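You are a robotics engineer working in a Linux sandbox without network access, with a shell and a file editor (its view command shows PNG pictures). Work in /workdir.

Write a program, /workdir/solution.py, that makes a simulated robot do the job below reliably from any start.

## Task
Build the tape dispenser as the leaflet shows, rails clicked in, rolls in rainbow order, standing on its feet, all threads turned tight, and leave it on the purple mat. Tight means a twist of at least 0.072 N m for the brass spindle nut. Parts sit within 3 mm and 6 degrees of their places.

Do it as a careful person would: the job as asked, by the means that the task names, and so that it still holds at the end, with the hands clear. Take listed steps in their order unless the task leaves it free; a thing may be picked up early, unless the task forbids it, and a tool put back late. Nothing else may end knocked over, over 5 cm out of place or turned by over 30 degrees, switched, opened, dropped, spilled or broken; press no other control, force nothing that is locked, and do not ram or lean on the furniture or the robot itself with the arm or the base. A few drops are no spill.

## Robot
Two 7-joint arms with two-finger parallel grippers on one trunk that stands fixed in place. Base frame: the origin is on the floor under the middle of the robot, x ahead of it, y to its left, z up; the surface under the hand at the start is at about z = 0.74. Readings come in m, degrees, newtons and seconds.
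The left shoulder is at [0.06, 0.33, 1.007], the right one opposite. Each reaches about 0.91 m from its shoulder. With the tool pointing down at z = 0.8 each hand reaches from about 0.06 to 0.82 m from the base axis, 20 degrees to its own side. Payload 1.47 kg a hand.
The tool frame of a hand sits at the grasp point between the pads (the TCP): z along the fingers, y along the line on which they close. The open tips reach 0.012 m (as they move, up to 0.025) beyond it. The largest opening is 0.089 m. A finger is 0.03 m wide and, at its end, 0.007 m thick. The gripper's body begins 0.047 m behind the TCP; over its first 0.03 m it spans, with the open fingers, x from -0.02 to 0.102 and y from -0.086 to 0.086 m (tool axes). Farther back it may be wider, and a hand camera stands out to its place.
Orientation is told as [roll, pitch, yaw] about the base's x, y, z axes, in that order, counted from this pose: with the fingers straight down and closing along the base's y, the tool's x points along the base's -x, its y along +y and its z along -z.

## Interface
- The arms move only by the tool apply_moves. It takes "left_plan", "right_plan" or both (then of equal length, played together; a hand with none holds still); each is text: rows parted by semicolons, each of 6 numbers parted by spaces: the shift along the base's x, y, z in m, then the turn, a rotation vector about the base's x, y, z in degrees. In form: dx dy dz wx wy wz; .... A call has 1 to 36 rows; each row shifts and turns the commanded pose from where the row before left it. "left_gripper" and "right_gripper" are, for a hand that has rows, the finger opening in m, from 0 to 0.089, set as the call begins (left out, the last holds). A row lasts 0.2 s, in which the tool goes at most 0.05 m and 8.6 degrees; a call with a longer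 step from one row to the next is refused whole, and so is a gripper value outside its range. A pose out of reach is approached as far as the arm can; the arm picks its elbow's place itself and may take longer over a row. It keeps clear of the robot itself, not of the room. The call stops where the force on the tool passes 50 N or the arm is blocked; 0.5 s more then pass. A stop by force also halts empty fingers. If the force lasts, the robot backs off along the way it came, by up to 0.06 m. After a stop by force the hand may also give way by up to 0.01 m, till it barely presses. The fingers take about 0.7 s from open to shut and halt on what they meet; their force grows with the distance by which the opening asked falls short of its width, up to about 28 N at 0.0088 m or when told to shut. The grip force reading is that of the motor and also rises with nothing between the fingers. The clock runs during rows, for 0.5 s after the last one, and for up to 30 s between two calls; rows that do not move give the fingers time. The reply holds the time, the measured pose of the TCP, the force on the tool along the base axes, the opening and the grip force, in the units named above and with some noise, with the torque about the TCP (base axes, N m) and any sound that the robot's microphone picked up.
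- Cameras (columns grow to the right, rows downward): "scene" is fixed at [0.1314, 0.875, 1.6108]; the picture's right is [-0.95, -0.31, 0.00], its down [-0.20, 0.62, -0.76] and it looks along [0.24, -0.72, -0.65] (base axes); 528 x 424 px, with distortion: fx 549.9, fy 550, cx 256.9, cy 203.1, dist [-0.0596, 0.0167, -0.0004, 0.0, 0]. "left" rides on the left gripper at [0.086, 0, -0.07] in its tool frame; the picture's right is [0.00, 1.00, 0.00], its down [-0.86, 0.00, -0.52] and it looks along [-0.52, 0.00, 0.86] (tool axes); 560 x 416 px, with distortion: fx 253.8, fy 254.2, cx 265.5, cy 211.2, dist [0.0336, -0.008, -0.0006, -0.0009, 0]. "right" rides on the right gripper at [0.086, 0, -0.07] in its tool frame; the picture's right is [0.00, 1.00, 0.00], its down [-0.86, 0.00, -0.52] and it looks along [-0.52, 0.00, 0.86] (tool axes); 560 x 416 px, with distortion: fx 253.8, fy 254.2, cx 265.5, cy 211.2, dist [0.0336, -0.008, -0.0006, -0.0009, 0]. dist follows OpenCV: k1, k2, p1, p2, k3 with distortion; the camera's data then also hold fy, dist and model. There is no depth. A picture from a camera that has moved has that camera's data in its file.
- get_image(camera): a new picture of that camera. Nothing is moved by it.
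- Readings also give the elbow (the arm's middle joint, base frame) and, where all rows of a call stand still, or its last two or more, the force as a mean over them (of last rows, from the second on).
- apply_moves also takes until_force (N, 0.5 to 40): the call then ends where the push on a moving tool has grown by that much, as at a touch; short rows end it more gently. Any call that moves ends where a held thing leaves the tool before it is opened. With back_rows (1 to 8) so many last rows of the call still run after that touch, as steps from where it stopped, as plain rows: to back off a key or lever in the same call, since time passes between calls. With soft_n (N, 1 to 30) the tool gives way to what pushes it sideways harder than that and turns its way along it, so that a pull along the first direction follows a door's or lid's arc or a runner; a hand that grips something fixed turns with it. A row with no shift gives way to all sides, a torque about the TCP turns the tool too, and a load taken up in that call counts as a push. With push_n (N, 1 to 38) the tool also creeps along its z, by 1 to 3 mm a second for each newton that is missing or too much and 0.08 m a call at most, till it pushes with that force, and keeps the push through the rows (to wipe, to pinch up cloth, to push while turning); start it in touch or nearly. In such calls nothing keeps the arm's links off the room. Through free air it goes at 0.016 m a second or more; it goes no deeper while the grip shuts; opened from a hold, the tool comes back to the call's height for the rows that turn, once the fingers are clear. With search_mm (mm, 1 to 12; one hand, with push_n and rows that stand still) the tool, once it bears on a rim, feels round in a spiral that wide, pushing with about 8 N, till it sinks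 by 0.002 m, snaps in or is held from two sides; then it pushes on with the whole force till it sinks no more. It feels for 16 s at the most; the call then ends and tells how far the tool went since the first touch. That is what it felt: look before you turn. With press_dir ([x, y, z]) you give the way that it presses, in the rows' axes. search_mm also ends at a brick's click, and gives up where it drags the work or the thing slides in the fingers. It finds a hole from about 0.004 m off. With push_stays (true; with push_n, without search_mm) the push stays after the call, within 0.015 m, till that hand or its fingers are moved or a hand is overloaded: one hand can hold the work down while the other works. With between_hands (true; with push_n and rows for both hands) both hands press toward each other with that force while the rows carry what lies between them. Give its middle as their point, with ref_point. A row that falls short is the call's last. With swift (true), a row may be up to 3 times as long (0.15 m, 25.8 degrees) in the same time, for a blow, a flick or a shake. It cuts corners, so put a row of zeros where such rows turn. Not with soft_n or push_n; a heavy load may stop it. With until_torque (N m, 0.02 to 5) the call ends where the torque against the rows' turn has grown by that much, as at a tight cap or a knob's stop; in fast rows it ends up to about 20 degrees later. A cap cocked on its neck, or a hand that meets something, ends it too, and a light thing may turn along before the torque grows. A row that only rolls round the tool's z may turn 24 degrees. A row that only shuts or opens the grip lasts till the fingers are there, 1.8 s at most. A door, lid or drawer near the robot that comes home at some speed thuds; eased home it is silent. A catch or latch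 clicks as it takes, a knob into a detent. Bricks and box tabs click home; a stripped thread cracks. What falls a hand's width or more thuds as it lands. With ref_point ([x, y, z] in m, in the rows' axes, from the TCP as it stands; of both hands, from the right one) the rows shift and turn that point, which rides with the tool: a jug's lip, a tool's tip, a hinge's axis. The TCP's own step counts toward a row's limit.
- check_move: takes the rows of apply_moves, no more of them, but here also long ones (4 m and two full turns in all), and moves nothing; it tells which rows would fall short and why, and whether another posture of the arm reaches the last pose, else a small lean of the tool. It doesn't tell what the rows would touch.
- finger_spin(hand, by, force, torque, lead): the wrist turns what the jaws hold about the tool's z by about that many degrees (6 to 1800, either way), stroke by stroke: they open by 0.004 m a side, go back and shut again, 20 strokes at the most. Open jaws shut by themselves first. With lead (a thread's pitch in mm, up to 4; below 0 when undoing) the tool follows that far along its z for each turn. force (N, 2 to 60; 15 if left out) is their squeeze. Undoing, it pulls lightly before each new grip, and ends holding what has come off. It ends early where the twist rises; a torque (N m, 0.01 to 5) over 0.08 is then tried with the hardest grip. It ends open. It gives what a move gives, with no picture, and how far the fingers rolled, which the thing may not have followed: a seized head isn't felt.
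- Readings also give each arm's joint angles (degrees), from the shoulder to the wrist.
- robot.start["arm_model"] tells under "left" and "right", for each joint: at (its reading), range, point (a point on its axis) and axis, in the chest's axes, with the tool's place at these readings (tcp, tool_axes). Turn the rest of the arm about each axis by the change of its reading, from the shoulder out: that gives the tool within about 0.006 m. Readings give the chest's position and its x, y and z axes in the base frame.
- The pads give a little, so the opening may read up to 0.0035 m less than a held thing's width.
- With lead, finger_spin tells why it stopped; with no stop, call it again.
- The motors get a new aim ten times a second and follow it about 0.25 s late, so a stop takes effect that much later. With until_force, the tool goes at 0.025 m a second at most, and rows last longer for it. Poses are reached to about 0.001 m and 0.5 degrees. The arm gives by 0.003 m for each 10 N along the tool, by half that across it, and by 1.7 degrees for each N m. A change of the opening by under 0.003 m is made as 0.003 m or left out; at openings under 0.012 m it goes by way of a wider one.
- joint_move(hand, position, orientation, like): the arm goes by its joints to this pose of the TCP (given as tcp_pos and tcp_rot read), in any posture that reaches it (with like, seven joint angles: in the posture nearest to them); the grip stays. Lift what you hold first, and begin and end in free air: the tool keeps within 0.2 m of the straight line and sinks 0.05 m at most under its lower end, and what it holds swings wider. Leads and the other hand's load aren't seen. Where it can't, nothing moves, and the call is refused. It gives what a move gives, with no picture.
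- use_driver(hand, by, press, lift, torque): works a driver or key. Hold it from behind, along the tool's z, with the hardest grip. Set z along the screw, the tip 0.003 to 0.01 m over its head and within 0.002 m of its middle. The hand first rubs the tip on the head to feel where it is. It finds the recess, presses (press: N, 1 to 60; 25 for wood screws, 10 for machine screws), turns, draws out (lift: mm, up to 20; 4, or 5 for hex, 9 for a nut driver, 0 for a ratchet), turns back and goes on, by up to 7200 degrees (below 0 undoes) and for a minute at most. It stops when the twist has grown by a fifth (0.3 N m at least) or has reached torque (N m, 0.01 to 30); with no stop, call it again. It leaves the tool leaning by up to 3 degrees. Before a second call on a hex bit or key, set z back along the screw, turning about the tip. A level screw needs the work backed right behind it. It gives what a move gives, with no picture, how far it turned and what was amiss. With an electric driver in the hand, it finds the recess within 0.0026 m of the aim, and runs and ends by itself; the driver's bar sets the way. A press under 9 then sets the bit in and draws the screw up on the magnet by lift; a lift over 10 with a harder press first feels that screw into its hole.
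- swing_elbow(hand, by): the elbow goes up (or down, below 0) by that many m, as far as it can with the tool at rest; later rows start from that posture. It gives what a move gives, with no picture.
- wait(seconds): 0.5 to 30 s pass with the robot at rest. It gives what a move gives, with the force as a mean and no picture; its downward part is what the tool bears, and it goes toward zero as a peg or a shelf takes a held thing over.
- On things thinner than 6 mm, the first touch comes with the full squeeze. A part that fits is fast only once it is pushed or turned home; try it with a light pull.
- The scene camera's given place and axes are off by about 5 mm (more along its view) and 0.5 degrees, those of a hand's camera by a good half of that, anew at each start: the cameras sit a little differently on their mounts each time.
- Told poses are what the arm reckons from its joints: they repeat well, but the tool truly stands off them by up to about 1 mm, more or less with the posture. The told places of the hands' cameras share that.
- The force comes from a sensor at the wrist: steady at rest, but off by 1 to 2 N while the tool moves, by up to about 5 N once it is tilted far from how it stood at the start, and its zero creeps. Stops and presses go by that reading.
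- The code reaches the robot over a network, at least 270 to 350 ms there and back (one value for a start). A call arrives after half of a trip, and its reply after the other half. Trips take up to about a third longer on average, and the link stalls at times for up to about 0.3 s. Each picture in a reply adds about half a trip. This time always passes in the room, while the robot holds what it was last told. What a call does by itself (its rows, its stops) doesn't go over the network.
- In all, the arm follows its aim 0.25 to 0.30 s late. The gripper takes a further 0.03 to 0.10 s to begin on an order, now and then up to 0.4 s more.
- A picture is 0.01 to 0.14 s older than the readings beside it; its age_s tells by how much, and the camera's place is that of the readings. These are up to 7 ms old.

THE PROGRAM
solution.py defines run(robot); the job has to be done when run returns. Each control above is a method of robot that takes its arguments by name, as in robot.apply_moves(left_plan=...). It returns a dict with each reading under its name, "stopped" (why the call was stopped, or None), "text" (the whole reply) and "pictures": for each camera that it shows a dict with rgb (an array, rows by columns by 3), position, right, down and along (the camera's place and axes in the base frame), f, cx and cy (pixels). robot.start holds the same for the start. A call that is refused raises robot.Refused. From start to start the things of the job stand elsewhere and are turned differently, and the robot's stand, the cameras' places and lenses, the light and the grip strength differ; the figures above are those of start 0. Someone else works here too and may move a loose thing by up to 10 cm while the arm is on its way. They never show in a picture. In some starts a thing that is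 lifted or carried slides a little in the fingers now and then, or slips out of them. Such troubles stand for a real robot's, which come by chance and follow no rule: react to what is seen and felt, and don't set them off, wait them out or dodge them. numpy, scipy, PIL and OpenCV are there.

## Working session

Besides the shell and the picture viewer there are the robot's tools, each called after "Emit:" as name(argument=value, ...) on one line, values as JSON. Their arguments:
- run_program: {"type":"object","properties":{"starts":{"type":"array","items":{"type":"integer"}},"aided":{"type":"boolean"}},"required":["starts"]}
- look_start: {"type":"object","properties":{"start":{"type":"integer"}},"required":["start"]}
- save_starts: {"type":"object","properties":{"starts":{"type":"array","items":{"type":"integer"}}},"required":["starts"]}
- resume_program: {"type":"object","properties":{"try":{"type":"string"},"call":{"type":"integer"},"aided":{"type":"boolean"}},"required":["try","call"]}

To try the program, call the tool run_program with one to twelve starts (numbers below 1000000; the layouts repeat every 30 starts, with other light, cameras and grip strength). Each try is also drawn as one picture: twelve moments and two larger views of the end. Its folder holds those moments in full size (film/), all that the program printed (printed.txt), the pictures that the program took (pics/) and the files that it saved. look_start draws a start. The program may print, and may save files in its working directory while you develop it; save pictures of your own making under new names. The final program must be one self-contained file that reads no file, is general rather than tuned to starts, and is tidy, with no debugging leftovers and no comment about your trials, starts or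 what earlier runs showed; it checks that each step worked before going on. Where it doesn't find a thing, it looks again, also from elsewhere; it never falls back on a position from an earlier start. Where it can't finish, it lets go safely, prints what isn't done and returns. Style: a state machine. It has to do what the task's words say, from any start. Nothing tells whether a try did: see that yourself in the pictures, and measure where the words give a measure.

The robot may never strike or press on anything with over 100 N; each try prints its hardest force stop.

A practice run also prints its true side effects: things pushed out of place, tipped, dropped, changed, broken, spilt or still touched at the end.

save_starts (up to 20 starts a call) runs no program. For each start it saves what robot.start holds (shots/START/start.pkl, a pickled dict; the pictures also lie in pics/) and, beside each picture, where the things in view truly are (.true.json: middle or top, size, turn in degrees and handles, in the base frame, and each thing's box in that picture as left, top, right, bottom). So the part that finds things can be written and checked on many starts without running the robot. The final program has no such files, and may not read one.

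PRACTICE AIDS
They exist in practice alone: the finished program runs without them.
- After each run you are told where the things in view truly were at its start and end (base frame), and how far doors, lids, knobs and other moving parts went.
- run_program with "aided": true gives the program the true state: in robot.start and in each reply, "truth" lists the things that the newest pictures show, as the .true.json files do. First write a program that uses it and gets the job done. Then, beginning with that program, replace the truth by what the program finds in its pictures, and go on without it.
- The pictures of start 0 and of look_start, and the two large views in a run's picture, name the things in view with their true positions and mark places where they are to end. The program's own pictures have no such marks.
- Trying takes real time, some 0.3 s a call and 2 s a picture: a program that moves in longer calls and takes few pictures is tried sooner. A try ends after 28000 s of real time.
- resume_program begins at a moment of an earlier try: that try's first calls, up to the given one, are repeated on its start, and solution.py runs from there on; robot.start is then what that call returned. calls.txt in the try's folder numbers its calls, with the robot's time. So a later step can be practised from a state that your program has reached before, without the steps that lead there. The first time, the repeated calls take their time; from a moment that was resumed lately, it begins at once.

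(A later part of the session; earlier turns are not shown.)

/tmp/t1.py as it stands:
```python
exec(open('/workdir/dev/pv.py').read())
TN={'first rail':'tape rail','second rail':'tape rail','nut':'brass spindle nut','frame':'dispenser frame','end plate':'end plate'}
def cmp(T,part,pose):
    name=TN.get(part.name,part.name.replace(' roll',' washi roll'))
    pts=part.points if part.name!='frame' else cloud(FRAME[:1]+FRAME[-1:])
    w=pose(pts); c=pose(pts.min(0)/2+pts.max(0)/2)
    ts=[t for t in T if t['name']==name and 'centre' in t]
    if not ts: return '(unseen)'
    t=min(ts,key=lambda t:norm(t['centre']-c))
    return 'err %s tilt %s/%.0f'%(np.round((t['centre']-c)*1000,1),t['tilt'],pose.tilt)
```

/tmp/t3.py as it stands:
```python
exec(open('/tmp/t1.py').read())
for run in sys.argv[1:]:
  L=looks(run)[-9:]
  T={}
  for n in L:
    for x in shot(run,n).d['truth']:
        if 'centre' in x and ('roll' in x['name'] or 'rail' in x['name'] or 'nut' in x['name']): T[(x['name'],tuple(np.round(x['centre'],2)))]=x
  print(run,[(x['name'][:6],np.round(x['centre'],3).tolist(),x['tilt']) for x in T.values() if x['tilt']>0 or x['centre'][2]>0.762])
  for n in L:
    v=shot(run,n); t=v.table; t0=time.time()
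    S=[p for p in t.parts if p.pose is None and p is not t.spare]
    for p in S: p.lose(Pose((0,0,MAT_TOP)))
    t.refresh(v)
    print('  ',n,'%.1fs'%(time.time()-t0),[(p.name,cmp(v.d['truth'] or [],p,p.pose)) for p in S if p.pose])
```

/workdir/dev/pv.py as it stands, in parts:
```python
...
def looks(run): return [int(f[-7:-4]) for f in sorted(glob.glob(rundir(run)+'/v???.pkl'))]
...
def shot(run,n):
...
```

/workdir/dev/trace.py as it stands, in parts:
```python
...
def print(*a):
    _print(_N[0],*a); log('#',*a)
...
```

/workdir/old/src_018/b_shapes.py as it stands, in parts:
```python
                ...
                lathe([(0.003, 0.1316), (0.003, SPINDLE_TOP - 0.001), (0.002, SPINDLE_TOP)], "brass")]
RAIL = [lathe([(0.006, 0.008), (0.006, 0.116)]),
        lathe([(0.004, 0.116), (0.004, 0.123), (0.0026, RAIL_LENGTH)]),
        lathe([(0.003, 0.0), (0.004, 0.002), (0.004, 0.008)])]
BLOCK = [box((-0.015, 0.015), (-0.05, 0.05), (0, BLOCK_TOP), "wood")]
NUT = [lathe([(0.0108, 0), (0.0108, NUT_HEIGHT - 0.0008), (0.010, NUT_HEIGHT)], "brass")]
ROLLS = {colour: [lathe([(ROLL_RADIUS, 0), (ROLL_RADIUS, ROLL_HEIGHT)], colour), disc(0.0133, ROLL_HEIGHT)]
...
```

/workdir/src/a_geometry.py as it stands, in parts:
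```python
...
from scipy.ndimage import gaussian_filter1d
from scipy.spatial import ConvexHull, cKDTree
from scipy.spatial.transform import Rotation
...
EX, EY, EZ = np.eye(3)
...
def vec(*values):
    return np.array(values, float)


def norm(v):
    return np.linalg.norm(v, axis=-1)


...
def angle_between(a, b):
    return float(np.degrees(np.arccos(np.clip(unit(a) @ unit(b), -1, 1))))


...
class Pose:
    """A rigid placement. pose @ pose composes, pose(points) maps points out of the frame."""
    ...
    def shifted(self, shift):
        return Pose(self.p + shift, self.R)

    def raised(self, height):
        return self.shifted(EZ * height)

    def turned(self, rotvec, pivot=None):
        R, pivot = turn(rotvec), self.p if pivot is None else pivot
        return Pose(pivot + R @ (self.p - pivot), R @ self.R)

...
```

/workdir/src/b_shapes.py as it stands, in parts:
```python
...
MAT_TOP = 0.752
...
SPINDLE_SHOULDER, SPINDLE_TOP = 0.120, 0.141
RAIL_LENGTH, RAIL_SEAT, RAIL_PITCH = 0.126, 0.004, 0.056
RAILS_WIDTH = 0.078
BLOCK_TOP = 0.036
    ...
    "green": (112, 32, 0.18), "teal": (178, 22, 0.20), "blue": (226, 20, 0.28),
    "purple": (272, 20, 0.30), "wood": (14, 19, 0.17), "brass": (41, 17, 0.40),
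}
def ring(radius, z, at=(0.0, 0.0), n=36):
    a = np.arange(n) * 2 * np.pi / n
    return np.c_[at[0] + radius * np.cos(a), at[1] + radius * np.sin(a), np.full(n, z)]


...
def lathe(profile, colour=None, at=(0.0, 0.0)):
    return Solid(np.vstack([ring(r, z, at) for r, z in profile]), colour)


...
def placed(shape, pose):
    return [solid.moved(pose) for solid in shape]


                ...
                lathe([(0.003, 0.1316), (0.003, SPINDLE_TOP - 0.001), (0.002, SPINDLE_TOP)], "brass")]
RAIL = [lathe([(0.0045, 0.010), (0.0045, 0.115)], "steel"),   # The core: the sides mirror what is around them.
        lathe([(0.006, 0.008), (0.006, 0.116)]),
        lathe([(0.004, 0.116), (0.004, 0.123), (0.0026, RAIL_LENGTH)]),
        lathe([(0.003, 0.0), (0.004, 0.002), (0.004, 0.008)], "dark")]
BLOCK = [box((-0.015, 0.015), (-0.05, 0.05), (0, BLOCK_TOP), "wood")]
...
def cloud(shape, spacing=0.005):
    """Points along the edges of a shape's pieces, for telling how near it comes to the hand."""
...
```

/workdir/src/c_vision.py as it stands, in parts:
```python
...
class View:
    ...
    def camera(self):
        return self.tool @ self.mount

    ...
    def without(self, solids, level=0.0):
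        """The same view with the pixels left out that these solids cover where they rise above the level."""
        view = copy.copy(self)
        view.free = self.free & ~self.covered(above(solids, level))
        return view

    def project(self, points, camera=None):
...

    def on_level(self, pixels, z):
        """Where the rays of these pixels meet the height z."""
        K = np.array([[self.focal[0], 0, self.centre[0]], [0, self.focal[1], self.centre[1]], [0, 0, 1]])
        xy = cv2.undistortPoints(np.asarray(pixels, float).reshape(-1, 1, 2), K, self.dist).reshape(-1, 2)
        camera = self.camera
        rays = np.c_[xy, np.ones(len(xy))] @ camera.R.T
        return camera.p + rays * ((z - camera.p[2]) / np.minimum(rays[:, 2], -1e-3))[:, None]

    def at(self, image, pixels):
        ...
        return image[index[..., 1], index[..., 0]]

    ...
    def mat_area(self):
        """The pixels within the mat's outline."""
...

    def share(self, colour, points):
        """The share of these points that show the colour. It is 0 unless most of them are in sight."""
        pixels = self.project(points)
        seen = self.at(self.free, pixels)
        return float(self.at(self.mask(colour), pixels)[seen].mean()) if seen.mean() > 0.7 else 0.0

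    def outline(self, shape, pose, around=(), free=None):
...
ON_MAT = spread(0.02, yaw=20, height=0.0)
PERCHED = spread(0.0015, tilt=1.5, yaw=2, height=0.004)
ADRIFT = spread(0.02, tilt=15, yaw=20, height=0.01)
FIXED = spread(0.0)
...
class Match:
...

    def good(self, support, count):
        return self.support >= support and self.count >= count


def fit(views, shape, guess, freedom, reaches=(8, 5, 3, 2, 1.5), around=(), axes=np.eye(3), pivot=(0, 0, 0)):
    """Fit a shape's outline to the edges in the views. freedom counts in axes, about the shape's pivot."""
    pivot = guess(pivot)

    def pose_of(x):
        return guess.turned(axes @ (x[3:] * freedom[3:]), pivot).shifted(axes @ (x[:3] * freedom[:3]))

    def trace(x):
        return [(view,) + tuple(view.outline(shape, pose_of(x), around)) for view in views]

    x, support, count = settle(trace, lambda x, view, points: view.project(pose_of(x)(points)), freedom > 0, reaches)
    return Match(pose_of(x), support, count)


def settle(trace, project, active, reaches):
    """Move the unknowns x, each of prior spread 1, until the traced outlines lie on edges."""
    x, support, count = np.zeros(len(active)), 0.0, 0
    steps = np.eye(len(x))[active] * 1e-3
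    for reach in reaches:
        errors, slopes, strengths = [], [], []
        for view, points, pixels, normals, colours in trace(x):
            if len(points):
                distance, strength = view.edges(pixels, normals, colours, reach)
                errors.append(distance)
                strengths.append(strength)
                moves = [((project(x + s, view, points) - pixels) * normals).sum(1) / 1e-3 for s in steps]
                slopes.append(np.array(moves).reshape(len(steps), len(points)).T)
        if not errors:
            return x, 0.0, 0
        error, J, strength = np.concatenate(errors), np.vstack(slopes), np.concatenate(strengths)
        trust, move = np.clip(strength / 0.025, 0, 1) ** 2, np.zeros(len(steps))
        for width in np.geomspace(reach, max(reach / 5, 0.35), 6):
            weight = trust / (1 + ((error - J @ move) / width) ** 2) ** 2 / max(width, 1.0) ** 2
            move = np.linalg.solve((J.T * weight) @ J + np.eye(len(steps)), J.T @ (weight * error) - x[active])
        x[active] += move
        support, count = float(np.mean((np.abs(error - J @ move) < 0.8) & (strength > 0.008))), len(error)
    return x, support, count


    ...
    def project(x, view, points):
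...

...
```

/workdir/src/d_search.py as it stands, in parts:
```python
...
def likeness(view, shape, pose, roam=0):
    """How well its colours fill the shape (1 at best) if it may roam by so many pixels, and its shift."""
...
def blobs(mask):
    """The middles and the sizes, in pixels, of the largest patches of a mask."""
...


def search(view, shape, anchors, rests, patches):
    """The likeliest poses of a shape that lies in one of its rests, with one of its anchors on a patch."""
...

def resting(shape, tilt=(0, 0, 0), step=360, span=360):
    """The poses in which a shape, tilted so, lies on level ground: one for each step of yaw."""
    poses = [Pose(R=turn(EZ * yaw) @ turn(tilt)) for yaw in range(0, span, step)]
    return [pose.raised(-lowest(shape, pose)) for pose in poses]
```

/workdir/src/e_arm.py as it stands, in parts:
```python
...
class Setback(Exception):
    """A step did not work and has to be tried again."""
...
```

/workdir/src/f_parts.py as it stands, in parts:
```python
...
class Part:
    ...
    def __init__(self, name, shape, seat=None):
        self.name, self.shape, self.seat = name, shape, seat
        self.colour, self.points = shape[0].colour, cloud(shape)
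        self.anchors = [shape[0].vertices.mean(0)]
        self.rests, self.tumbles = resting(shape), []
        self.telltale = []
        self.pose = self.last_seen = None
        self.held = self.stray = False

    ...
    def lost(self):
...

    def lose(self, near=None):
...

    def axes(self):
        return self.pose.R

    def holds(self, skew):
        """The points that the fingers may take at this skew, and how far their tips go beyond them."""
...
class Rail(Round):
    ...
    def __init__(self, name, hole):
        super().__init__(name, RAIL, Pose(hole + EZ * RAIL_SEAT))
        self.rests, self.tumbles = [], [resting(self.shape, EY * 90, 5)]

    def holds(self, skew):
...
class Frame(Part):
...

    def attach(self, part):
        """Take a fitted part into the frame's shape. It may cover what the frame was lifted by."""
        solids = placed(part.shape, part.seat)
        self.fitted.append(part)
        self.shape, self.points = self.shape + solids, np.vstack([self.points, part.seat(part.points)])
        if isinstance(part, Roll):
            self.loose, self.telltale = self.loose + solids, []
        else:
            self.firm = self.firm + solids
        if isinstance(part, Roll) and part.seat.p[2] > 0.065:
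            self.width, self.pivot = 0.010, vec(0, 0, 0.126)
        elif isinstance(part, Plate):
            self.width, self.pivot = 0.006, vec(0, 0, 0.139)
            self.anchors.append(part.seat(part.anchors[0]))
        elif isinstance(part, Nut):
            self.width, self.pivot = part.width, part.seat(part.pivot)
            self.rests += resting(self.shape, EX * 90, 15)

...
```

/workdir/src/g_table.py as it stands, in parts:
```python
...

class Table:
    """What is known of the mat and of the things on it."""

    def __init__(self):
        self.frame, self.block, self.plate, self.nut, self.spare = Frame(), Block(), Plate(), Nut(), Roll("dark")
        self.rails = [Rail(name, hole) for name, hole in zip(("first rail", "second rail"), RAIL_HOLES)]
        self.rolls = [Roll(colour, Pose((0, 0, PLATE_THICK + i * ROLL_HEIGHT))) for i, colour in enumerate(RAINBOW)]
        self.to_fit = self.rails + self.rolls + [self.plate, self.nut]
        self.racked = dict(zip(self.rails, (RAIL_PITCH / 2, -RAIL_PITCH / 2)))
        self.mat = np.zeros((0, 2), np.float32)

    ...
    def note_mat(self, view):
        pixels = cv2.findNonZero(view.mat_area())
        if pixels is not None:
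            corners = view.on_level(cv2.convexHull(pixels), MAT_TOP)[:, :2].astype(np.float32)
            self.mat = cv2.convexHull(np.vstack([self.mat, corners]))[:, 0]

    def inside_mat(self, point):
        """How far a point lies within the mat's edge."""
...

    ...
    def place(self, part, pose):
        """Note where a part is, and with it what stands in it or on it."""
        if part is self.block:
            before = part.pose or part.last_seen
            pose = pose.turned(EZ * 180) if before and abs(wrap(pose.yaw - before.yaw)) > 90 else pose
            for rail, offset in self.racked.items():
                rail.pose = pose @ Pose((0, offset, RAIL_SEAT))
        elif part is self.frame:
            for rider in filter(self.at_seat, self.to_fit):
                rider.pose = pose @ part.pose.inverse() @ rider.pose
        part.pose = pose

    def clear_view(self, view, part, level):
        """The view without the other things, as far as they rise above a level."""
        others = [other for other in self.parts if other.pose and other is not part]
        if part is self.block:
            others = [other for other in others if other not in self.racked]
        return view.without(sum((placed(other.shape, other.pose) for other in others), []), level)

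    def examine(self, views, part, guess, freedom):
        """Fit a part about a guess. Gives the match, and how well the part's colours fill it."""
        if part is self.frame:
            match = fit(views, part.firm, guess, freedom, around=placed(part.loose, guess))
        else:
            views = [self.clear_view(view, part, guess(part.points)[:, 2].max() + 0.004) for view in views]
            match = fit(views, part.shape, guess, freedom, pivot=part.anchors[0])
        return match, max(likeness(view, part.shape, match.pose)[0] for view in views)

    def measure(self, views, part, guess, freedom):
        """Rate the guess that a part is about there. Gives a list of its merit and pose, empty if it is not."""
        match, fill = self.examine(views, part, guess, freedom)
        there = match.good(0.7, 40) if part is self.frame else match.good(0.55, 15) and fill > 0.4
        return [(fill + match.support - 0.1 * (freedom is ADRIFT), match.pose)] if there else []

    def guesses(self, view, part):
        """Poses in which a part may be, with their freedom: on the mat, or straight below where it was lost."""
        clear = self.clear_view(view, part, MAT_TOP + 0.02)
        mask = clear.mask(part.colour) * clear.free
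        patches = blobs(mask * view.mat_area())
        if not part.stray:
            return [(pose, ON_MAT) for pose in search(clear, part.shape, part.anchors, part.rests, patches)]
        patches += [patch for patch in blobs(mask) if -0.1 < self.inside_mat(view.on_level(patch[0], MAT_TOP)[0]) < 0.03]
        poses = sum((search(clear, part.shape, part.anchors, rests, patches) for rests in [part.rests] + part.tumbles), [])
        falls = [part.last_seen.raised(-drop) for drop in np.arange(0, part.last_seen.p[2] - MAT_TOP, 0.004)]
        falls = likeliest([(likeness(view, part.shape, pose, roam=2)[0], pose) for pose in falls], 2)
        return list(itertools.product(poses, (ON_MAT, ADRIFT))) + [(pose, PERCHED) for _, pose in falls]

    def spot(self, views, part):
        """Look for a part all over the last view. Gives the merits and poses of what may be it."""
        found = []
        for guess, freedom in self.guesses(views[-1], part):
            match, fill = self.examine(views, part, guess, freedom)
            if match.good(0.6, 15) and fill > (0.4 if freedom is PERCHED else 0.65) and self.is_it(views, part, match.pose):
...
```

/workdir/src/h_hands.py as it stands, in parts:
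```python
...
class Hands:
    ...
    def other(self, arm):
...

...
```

View /tmp/a.png

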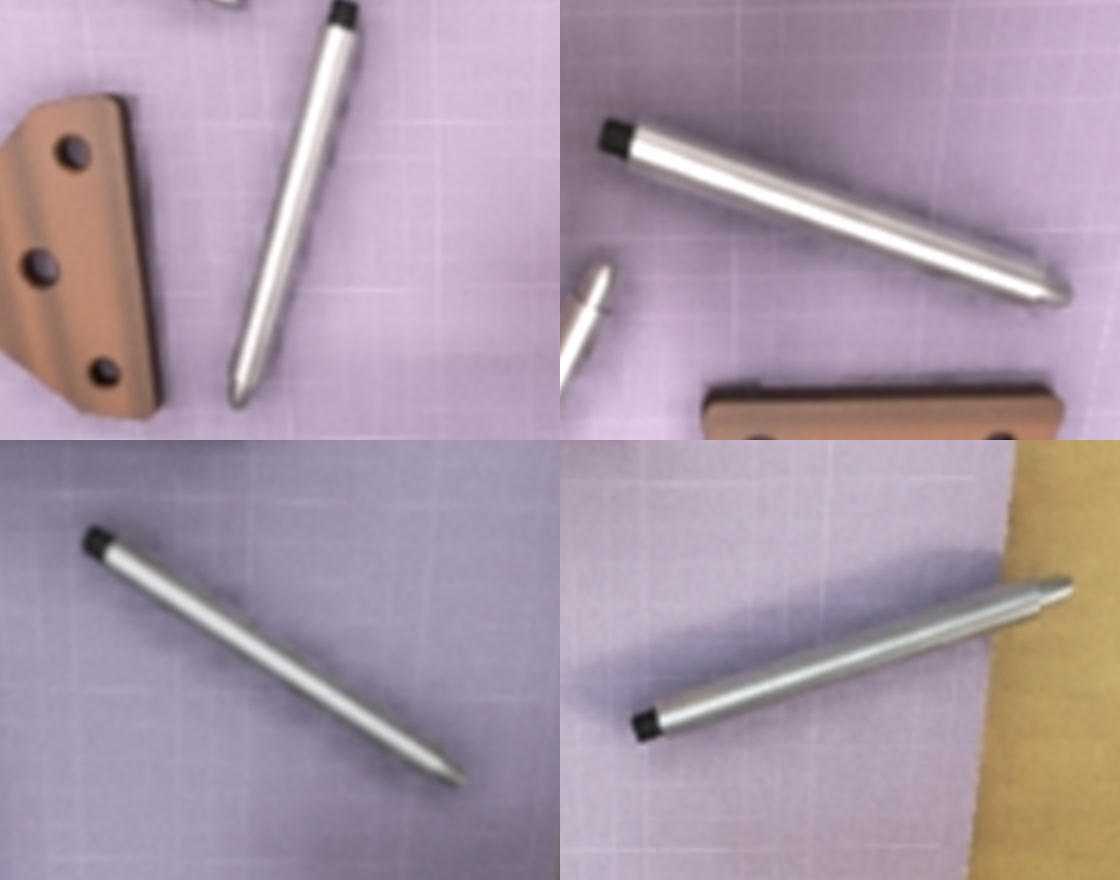

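```bash
cd /workdir && python - <<'P'
def sub(f,a,b):
    s=open(f).read(); assert s.count(a)==1,(f,a,s.count(a)); open(f,'w').write(s.replace(a,b))
sub('src/b_shapes.py','''RAIL = [lathe([(0.0045, 0.010), (0.0045, 0.115)], "steel"),   # The core: the sides mirror what is around them.
        lathe([(0.006, 0.008), (0.006, 0.116)]),
        lathe([(0.004, 0.116), (0.004, 0.123), (0.0026, RAIL_LENGTH)]),
        lathe([(0.003, 0.0), (0.004, 0.002), (0.004, 0.008)], "dark")]''','''RAIL = [lathe([(0.006, 0.008), (0.006, 0.116)]),
        lathe([(0.004, 0.116), (0.004, 0.123), (0.0026, RAIL_LENGTH)]),
        lathe([(0.003, 0.0), (0.004, 0.002), (0.004, 0.008)])]
# A rail mirrors what is around it. Only when it lies does its middle strip have a colour of its own.
LYING_RAIL = [lathe([(0.0045, 0.010), (0.0045, 0.115)], "steel"), lathe([(0.004, 0.0), (0.004, 0.008)], "dark")] + RAIL[:2]''')
sub('src/b_shapes.py','''"brass": (41, 17, 0.40)''','''"brass": (38, 20, 0.38)''')
sub('src/a_geometry.py','''from scipy.spatial import''','''from scipy.optimize import minimize
from scipy.spatial import''')
sub('src/c_vision.py','''    def share(self, colour, points):
        """The share of these points that show the colour. It is 0 unless most of them are in sight."""
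        pixels = self.project(points)
        seen = self.at(self.free, pixels)
        return float(self.at(self.mask(colour), pixels)[seen].mean()) if seen.mean() > 0.7 else 0.0
''','''    def share(self, points, colour=None):
        """The share of these points that are in sight and, if one is given, show the colour."""
        return float(self.at(self.free * self.mask(colour) if colour else self.free, self.project(points)).mean())
''')
sub('src/c_vision.py','''    def good(self, support, count):
        return self.support >= support and self.count >= count
''','''    def merit(self, count):
        """The support, if it rests on so many points at least."""
        return self.support if self.count >= count else 0.0
''')
sub('src/d_search.py','''def resting(''','''def climb(views, shape, guess, freedom, pivot):
    """Move a shape from a guess to where its colours fill it best. Gives the likeness there and the pose."""
    steps = np.diag(freedom)[freedom > 0] / 8

    def pose_of(x):
        return guess.turned((x @ steps)[3:], guess(pivot)).shifted((x @ steps)[:3])

    start = np.vstack([np.zeros(len(steps)), np.eye(len(steps))])
    best = minimize(lambda x: -np.mean([likeness(view, shape, pose_of(x))[0] for view in views]), start[0],
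                    method="Nelder-Mead", options=dict(initial_simplex=start, maxfev=18 * len(steps)))
    return -best.fun, pose_of(best.x)


def resting(''')
f='src/f_parts.py'
sub(f,'''        self.colour, self.points = shape[0].colour, cloud(shape)
''','''        self.looks, self.points = shape, cloud(shape)
''')
sub(f,'''    def axes(self):
        return self.pose.R

''','''    def rate(self, views, guess, freedom):
        """Fit it about a guess. Gives how well its outline and its colour show there, up to 1, and the pose."""
        match = fit(views, self.shape, guess, freedom, pivot=self.anchors[0])
        fill = max(likeness(view, self.shape, match.pose)[0] / max(view.share(match.pose(self.points)), 0.4)
                   for view in views)
        return np.sqrt(match.merit(15) * np.clip(fill, 0, 1)), match.pose

    def axes(self):
        return self.pose.R

''')
sub(f,'''        self.rests, self.tumbles = [], [resting(self.shape, EY * 90, 5)]
''','''        self.looks, self.rests, self.tumbles = LYING_RAIL, [], [resting(self.shape, EY * 90, 6)]

    def rate(self, views, guess, freedom):
        if guess.tilt > 45:
            fill, pose = climb(views, self.looks, guess, freedom, self.anchors[0])
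            return fill + 0.1, pose
        match = fit(views, self.shape, guess, freedom, reaches=(12, 8, 5, 3, 2, 1.5))
        return match.merit(40), match.pose
''')
sub(f,'''        self.shape, self.points = self.shape + solids, np.vstack([self.points, part.seat(part.points)])
''','''        self.shape = self.looks = self.shape + solids
        self.points = np.vstack([self.points, part.seat(part.points)])
''')
sub(f,'''    def attach(self, part):
        """Take a fitted''','''    def rate(self, views, guess, freedom):
        match = fit(views, self.firm, guess, freedom, around=placed(self.loose, guess))
        return match.merit(40), match.pose

    def attach(self, part):
        """Take a fitted''')
s=open('src/g_table.py').read()
s=s[:s.index('    def clear_view')]+'''    def clear_view(self, view, part, level):
        """The view without the other things, as far as they rise above a level."""
        others = [other for other in self.parts if other.pose and other is not part
                  and not (part is self.block and other in self.racked)]
        return view.without(sum((placed(other.shape, other.pose) for other in others), []), level)

    def rate(self, views, part, guess, freedom):
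        """How well a part shows about a guess, and its pose there. A pose adrift has to show better."""
        top = guess(part.points)[:, 2].max()
        merit, pose = part.rate([self.clear_view(view, part, top + 0.004) for view in views], guess, freedom)
        return (merit - 0.06 * (freedom is ADRIFT) if merit > LEAST_MERIT else 0.0), pose

    def guesses(self, view, part):
        """Poses in which a part may be, each with the freedom for its fit."""
        clear = self.clear_view(view, part, MAT_TOP + 0.02)
        mask = clear.mask(part.looks[0].colour) * clear.free
        patches = blobs(mask * view.mat_area())
        if not part.stray:
            return [(pose, ON_MAT) for pose in search(clear, part.looks, part.anchors, part.rests, patches)]
        patches += [patch for patch in blobs(mask) if -0.1 < self.inside_mat(view.on_level(patch[0], MAT_TOP)[0]) < 0.03]
        poses = sum((search(clear, part.looks, part.anchors, rests, patches) for rests in [part.rests] + part.tumbles), [])
        return list(itertools.product(poses, (ON_MAT, ADRIFT))) + self.perches(part)

    def perches(self, part):
        """Guesses for a part that has stayed on the frame, or for a rail that has stayed in the block."""
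        guesses = []
        if part.seat and self.frame.pose and norm((part.last_seen.p - self.frame.pose(part.seat.p))[:2]) < 0.06:
            poses = [self.frame.pose @ part.seat.raised(z) for z in np.arange(0, part.entry - part.seat.p[2], 0.007)]
            guesses += itertools.product(poses, (PERCHED, ADRIFT))
        if part in self.rails and self.block.pose:
            guesses += [(self.block.pose @ Pose(socket), PERCHED) for socket in SOCKETS]
        return guesses

    def is_it(self, views, part, pose):
        """Whether what looks like a part is no other one: it has its telltale, and no look-alike is known there."""
        others = [other.pose(other.anchors[0]) for other in self.parts if other.pose and other is not part
                  and other.looks[0].colour == part.looks[0].colour]
        if any(norm(other - pose(part.anchors[0])) < 0.01 for other in others):
            return False
        return not part.telltale or fit(views, part.telltale, pose, FIXED, reaches=(2,)).merit(6) > 0.5

    def spot(self, views, part):
        """Look for a part all over the last view. Gives the merits and poses of what may be it."""
        rated = [self.rate(views, part, *guess) for guess in self.guesses(views[-1], part)]
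        return [(merit, pose) for merit, pose in rated if merit and self.is_it(views, part, pose)]

    def settle(self, part, rated):
        """Take the best of these merits and poses for a part's place. Tells whether any would do."""
        merit, pose = max(rated, key=lambda entry: entry[0], default=(0.0, None))
        if merit:
            self.place(part, pose)
        return merit > 0

    def follow(self, views, part):
        """Measure a part, or find it where it has gone. It counts as lost if neither works."""
        part = self.block if part in self.racked else part
        views = views if part.stray else views[-1:]
        rated = [self.rate(views, part, part.pose, ADRIFT if part.stray else ON_MAT)]
        if part.stray or not rated[0][0]:
            rated += self.spot(views, part)
        if not self.settle(part, rated):
            part.lose()
            raise Setback(f"the {part.name} is not where it was")

    def refresh(self, view, *but):
        """Notice where the bare mat shows in place of a thing, and look for all that are lost."""
        for part in self.parts:
            if part not in self.racked and part not in but:
                if part.pose and view.share(part.pose(part.points), "mat") > 0.85:
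                    part.lose()
                if part.lost:
                    self.settle(part, self.spot([view], part))
'''
s=s.replace('''

class Table:''','''
LEAST_MERIT = 0.68


class Table:''').replace("dict(zip(self.rails, (RAIL_PITCH / 2, -RAIL_PITCH / 2)))","dict(zip(self.rails, SOCKETS))").replace('''for rail, offset in self.racked.items():
                rail.pose = pose @ Pose((0, offset, RAIL_SEAT))''','''for rail, socket in self.racked.items():
                rail.pose = pose @ Pose(socket)''')
open('src/g_table.py','w').write(s)
sub('src/b_shapes.py','''RAIL_LENGTH, RAIL_SEAT, RAIL_PITCH = 0.126, 0.004, 0.056
''','''RAIL_LENGTH, RAIL_SEAT = 0.126, 0.004
SOCKETS = (vec(0, 0.028, RAIL_SEAT), vec(0, -0.028, RAIL_SEAT))
''')
sub('src/c_vision.py','''def settle(''','''def snap_to_edges(''')
s=open('src/c_vision.py').read().replace('= settle(','= snap_to_edges('); open('src/c_vision.py','w').write(s)
P
python /tmp/t3.py 020_start2 020_start7 020_start16; python /tmp/t2.py 018_start1 018_start15
```

```text
020_start2 [('red wa', [0.554, 0.056, 0.769], 33), ('yellow', [0.568, 0.118, 0.774], 0), ('tape r', [0.595, -0.276, 0.758], 90), ('tape r', [0.506, -0.343, 0.758], 90)]
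   84 3.1s [('frame', 'err [-1.3  1.  -0.5] tilt 0/0'), ('first rail', 'err [-1.6  1.1  0.9] tilt 90/85'), ('second rail', 'err [-1.1  1.3 -0.2] tilt 90/90'), ('red roll', 'err [-1.1  0.4  0.5] tilt 33/30'), ('nut', 'err [-1.3  0.8  0. ] tilt 0/0')]
   86 3.2s [('frame', 'err [-1.7  1.5 -0.5] tilt 0/0'), ('first rail', 'err [-1.1  0.2 -0.2] tilt 90/90'), ('second rail', 'err [-0.2  0.9 -0.2] tilt 90/90'), ('nut', 'err [-1.3  0.5  0. ] tilt 0/0')]
   88 2.9s [('frame', 'err [-0.7 -0.4 -0.5] tilt 0/0'), ('first rail', 'err [-0.3 -0.4 -0.2] tilt 90/90'), ('second rail', 'err [-1.3  0.4 -0.2] tilt 90/90'), ('nut', 'err [-0.9 -0.8  0. ] tilt 0/0')]
   90 3.7s [('first rail', 'err [-0.6  0.4 -0.2] tilt 90/90'), ('nut', 'err [-0.3  1.9  0. ] tilt 0/0')]
   92 3.9s [('first rail', 'err [-0.   1.5 -0.2] tilt 90/90'), ('second rail', 'err [ 1.3  3.5 -0.2] tilt 90/90'), ('red roll', 'err [1.3 4.6 0.5] tilt 33/30'), ('yellow roll', 'err [ 0.  -0.4  4. ] tilt 0/6'), ('nut', 'err [0.9 1.8 0. ] tilt 0/0')]
   94 3.3s [('frame', 'err [-1.4  0.5 -0.5] tilt 0/0'), ('red roll', 'err [-0.7  0.1  0.5] tilt 33/30'), ('nut', 'err [-1.1  1.1  0. ] tilt 0/0')]
   97 1.5s [('frame', 'err [-0.   0.9 -0.5] tilt 0/0'), ('red roll', 'err [0.4 1.2 0.5] tilt 33/30'), ('yellow roll', 'err [-4.3 -0.1 14.5] tilt 0/0')]
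   99 3.7s [('frame', 'err [-0.3  0.7 -0.5] tilt 0/0'), ('first rail', 'err [11.   3.8 -0.1] tilt 90/87'), ('red roll', 'err [0.2 0.7 0.5] tilt 33/30'), ('yellow roll', 'err [-1.7  0.5  3.2] tilt 0/8'), ('nut', 'err [-0.4  2.1  0. ] tilt 0/0')]
   101 2.5s [('frame', 'err [-0.2  0.6 -0.5] tilt 0/0'), ('red roll', 'err [0.3 0.3 0.5] tilt 33/30'), ('yellow roll', 'err [-0.2 -0.1 -0.1] tilt 0/1')]
020_start7 [('red wa', [0.544, 0.039, 0.769], 33), ('yellow', [0.563, 0.103, 0.774], 0), ('tape r', [0.623, -0.182, 0.758], 90), ('tape r', [0.515, -0.41, 0.758], 90)]
   84 3.1s [('frame', 'err [-1.7 -2.4 -0.5] tilt 0/0'), ('first rail', 'err [-1.1 -1.5 -0.2] tilt 90/90'), ('second rail', 'err [  7.  -13.9  -0.2] tilt 90/90'), ('nut', 'err [-1.2 -1.7  0. ] tilt 0/0')]
   86 1.8s [('first rail', 'err [-1.1 -2.1 -0.2] tilt 90/90'), ('nut', 'err [-1.2 -1.4  0. ] tilt 0/0')]
   88 3.8s [('frame', 'err [-0.3 -1.7 -0.5] tilt 0/0'), ('first rail', 'err [-0.8 -1.2 -0.2] tilt 90/90'), ('nut', 'err [ 0.7 -2.1  0. ] tilt 0/0')]
   90 2.4s [('first rail', 'err [-1.1  1.1 -0.2] tilt 90/90'), ('nut', 'err [-1.1  0.5  0. ] tilt 0/0')]
   92 4.3s [('frame', 'err [-4.4 -4.3 -0.5] tilt 0/0'), ('first rail', 'err [-4.   0.8 -0.2] tilt 90/90'), ('second rail', 'err [-0.3 -1.2 -0.2] tilt 90/90'), ('red roll', 'err [-1.4 -0.   0.5] tilt 33/30'), ('yellow roll', 'err [-3.  -3.9  3.2] tilt 0/6'), ('nut', 'err [ 0.1 -0.1  0. ] tilt 0/0')]
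   94 1.1s [('frame', 'err [-1.3 -1.1 -0.5] tilt 0/0'), ('red roll', 'err [-0.7 -1.   0.5] tilt 33/30'), ('nut', 'err [-0.7 -1.4  0. ] tilt 0/0')]
   97 2.7s [('frame', 'err [-0.8  0.7 -0.5] tilt 0/0'), ('first rail', 'err [-1.4  2.  -0.2] tilt 90/90'), ('red roll', 'err [-0.3 -0.  -1.6] tilt 33/36'), ('yellow roll', 'err [-4.1 -0.3  6.7] tilt 0/15')]
   99 4.9s [('frame', 'err [-0.8 -0.6 -0.5] tilt 0/0'), ('first rail', 'err [-0.6  0.1 -0.2] tilt 90/90'), ('second rail', 'err [ -99.8 -168.3    1.7] tilt 90/80'), ('red roll', 'err [-0.3 -0.4  0.5] tilt 33/30'), ('yellow roll', 'err [-2.4  1.4  3.7] tilt 0/16'), ('nut', 'err [-0.7 -0.4  0. ] tilt 0/0')]
   101 2.3s [('frame', 'err [-0.3  0.2 -0.5] tilt 0/0'), ('red roll', 'err [ 0.4  0.3 -1.6] tilt 33/35'), ('yellow roll', 'err [-0.4 -0.1 -0.6] tilt 0/1')]
020_start16 [('red wa', [0.538, 0.007, 0.769], 34), ('yellow', [0.555, 0.071, 0.774], 0), ('tape r', [0.573, -0.231, 0.758], 90), ('tape r', [0.519, -0.491, 0.758], 90)]
   84 3.4s [('frame', 'err [-1.9 -1.6 -0.5] tilt 0/0'), ('first rail', 'err [-1.9 -0.8 -0.2] tilt 90/90'), ('second rail', 'err [-3.3 -1.7 -0.2] tilt 90/90'), ('nut', 'err [-2.5 -0.5  0. ] tilt 0/0')]
   86 3.4s [('frame', 'err [-1.9 -1.7 -0.5] tilt 0/0'), ('first rail', 'err [-2.1  0.1 -0.2] tilt 90/90'), ('second rail', 'err [-2.4 -2.9 -0.2] tilt 90/90'), ('nut', 'err [-2.2 -0.3  0. ] tilt 0/0')]
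   88 2.7s [('frame', 'err [-0.3 -2.1 -0.5] tilt 0/0'), ('first rail', 'err [-1.6 -1.3 -0.2] tilt 90/90'), ('nut', 'err [-1.  -2.1  0. ] tilt 0/0')]
   90 2.8s [('nut', 'err [-1.5  0.9  0. ] tilt 0/0')]
   92 2.9s [('first rail', 'err [-1.9 -0.6 -0.2] tilt 90/90'), ('red roll', 'err [-1.8  0.   0.5] tilt 34/30'), ('yellow roll', 'err [ -3.6 -27.   14.4] tilt 0/4'), ('nut', 'err [-1.   0.9  0. ] tilt 0/0')]
   94 1.7s [('frame', 'err [-1.6 -1.4 -0.5] tilt 0/0'), ('red roll', 'err [-2.7 -5.3  7.8] tilt 34/18'), ('nut', 'err [-2.1 -0.9  0. ] tilt 0/0')]
   97 3.1s [('frame', 'err [-0.5  0.7 -0.5] tilt 0/0'), ('first rail', 'err [-2.4  3.5 -0.2] tilt 90/90'), ('red roll', 'err [-1.2  0.8  0.5] tilt 34/30'), ('yellow roll', 'err [-3.7  1.   7.1] tilt 0/8')]
   99 4.3s [('frame', 'err [ 0.2 -1.  -0.5] tilt 0/0'), ('first rail', 'err [ 4.6 -9.4  2.1] tilt 90/84'), ('second rail', 'err [ 229.7 -110.7   -0.6] tilt 90/78'), ('red roll', 'err [0.  0.1 0.5] tilt 34/30'), ('yellow roll', 'err [-2.   1.2  2.6] tilt 0/18'), ('nut', 'err [-1.1 -2.   0. ] tilt 0/0')]
   101 1.9s [('frame', 'err [ 0.6  0.7 -0.5] tilt 0/0'), ('red roll', 'err [ 0.7  1.1 -2.6] tilt 34/36'), ('yellow roll', 'err [ 0.1  0.8 -1.6] tilt 0/1'), ('nut', 'err [  57.1 -673.1    0.2] tilt 0/36')]
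018_start1 6 0.5s [('frame', 'err [-1.2  2.  -0.5] tilt 0/0')] 7
018_start1 9 0.4s [('rail block', '(unseen)'), ('first rail', 'err [-1.8 -0.1  0. ] tilt 0/0'), ('second rail', 'err [-1.8 -0.1  0. ] tilt 0/0'), ('end plate', 'err [-2.  -0.1  0. ] tilt 0/0'), ('nut', 'err [-2.3  0.3  0. ] tilt 0/0'), ('black roll', 'err [-1.   0.4 -0.5] tilt 0/0')] 7
  lost []
018_start15 6 0.2s [] 4
018_start15 9 1.3s [('frame', 'err [-1.  -1.4 -0.5] tilt 0/0'), ('rail block', '(unseen)'), ('first rail', 'err [-1.2 -0.4  0. ] tilt 0/0'), ('second rail', 'err [-1.1 -0.4  0. ] tilt 0/0'), ('end plate', 'err [-1.6 -1.6  0. ] tilt 0/0'), ('nut', 'err [-1.2 -1.1  0. ] tilt 0/0')] 7
  lost ['black roll']
```

```bash
cd /workdir && python - <<'P'
def sub(f,a,b):
    s=open(f).read(); assert s.count(a)==1,(f,a,s.count(a)); open(f,'w').write(s.replace(a,b))
sub('src/f_parts.py','''            return fill + 0.1, pose
''','''            tenon = max(view.share(pose(ring(0.002, 0.004)), "dark") for view in views)
            return (fill + 0.1) * (tenon > 0.3), pose
''')
sub('src/g_table.py','''        patches = blobs(mask * view.mat_area())
        if not part.stray:
            return [(pose, ON_MAT) for pose in search(clear, part.looks, part.anchors, part.rests, patches)]
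        patches += [patch for patch in blobs(mask) if -0.1 < self.inside_mat(view.on_level(patch[0], MAT_TOP)[0]) < 0.03]
        poses''','''        patches = blobs(mask * view.mat_area())
        if part.stray:
            patches += [patch for patch in blobs(mask) if -0.1 < self.inside_mat(view.on_level(patch[0])[0]) < 0.03]
        patches = [patch for patch in patches if angle_between(view.camera.p - view.on_level(patch[0])[0], EZ) < 50]
        if not part.stray:
            return [(pose, ON_MAT) for pose in search(clear, part.looks, part.anchors, part.rests, patches)]
        poses''')
sub('src/g_table.py','''view.on_level(cv2.convexHull(pixels), MAT_TOP)''','''view.on_level(cv2.convexHull(pixels))''')
sub('src/c_vision.py','''    def on_level(self, pixels, z):''','''    def on_level(self, pixels, z=MAT_TOP):''')
P
cat > /tmp/t8.py <<'E'
exec(open('/tmp/t1.py').read())
for run in sys.argv[1:]:
  for first,pair,names in ((97,(99,101),('red roll','yellow roll')),(97,(97,101),('red roll','yellow roll')),(84,(86,92),('first rail','second rail','nut')),(84,(86,90),('nut',))):
    v=shot(run,first); t=v.table; S=[t.names[n] for n in names]
    for p in S: p.lose(Pose((0,0,MAT_TOP)))
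    t.refresh(v); V=[shot(run,n) for n in pair]; out=[]; t0=time.time()
    for p in S:
        if p.pose:
            try: t.follow(V[:1],p); t.follow(V,p); out.append((p.name,cmp(V[0].d['truth']+v.d['truth'],p,p.pose)))
            except Setback as e: out.append(str(e))
    print(run,pair,'%.0fs'%(time.time()-t0),out)
E
python /tmp/t8.py 020_start2 020_start7 020_start16
```

```text
020_start2 (99, 101) 2s [('red roll', 'err [0.4 0.5 0.5] tilt 33/30'), ('yellow roll', 'err [-0.3  0.  -0.2] tilt 0/1')]
020_start2 (97, 101) 1s [('red roll', 'err [0.4 0.4 0.5] tilt 33/30'), ('yellow roll', 'err [-0.   0.3 -0.8] tilt 0/2')]
020_start2 (86, 92) 6s [('first rail', 'err [-0.8  0.8 -0.2] tilt 90/90'), 'the second rail is not where it was', ('nut', 'err [0.8 1.8 0. ] tilt 0/0')]
020_start2 (86, 90) 0s [('nut', 'err [0.1 0.8 2.9] tilt 0/1')]
020_start7 (99, 101) 1s [('red roll', 'err [-0.4 -0.4  0.5] tilt 33/30'), ('yellow roll', 'err [-0.7 -0.4 -0.1] tilt 0/1')]
020_start7 (97, 101) 1s [('red roll', 'err [ 0.2  0.  -1.5] tilt 33/35'), ('yellow roll', 'err [-0.4  0.1 -1. ] tilt 0/1')]
020_start7 (86, 92) 4s [('first rail', 'err [-0.5 -1.1 -0.2] tilt 90/90'), ('nut', 'err [ 0.1 -0.2  0. ] tilt 0/0')]
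020_start7 (86, 90) 0s [('nut', 'err [-1.1  0.4  0. ] tilt 0/0')]
020_start16 (99, 101) 1s [('red roll', 'err [-0.2  0.3  0.3] tilt 34/30'), ('yellow roll', 'err [-0.4 -0.  -0.1] tilt 0/1')]
020_start16 (97, 101) 1s [('red roll', 'err [ 0.4  0.8 -2.1] tilt 34/34'), ('yellow roll', 'err [-0.2  0.6 -1.1] tilt 0/1')]
020_start16 (86, 92) 7s [('first rail', 'err [-2.1  0.1  0. ] tilt 90/90'), ('second rail', 'err [-2.5 -2.4 -0.2] tilt 90/90'), ('nut', 'err [-1.1  0.9  0. ] tilt 0/0')]
020_start16 (86, 90) 1s [('nut', 'err [-1.   0.1  2.4] tilt 0/1')]
```

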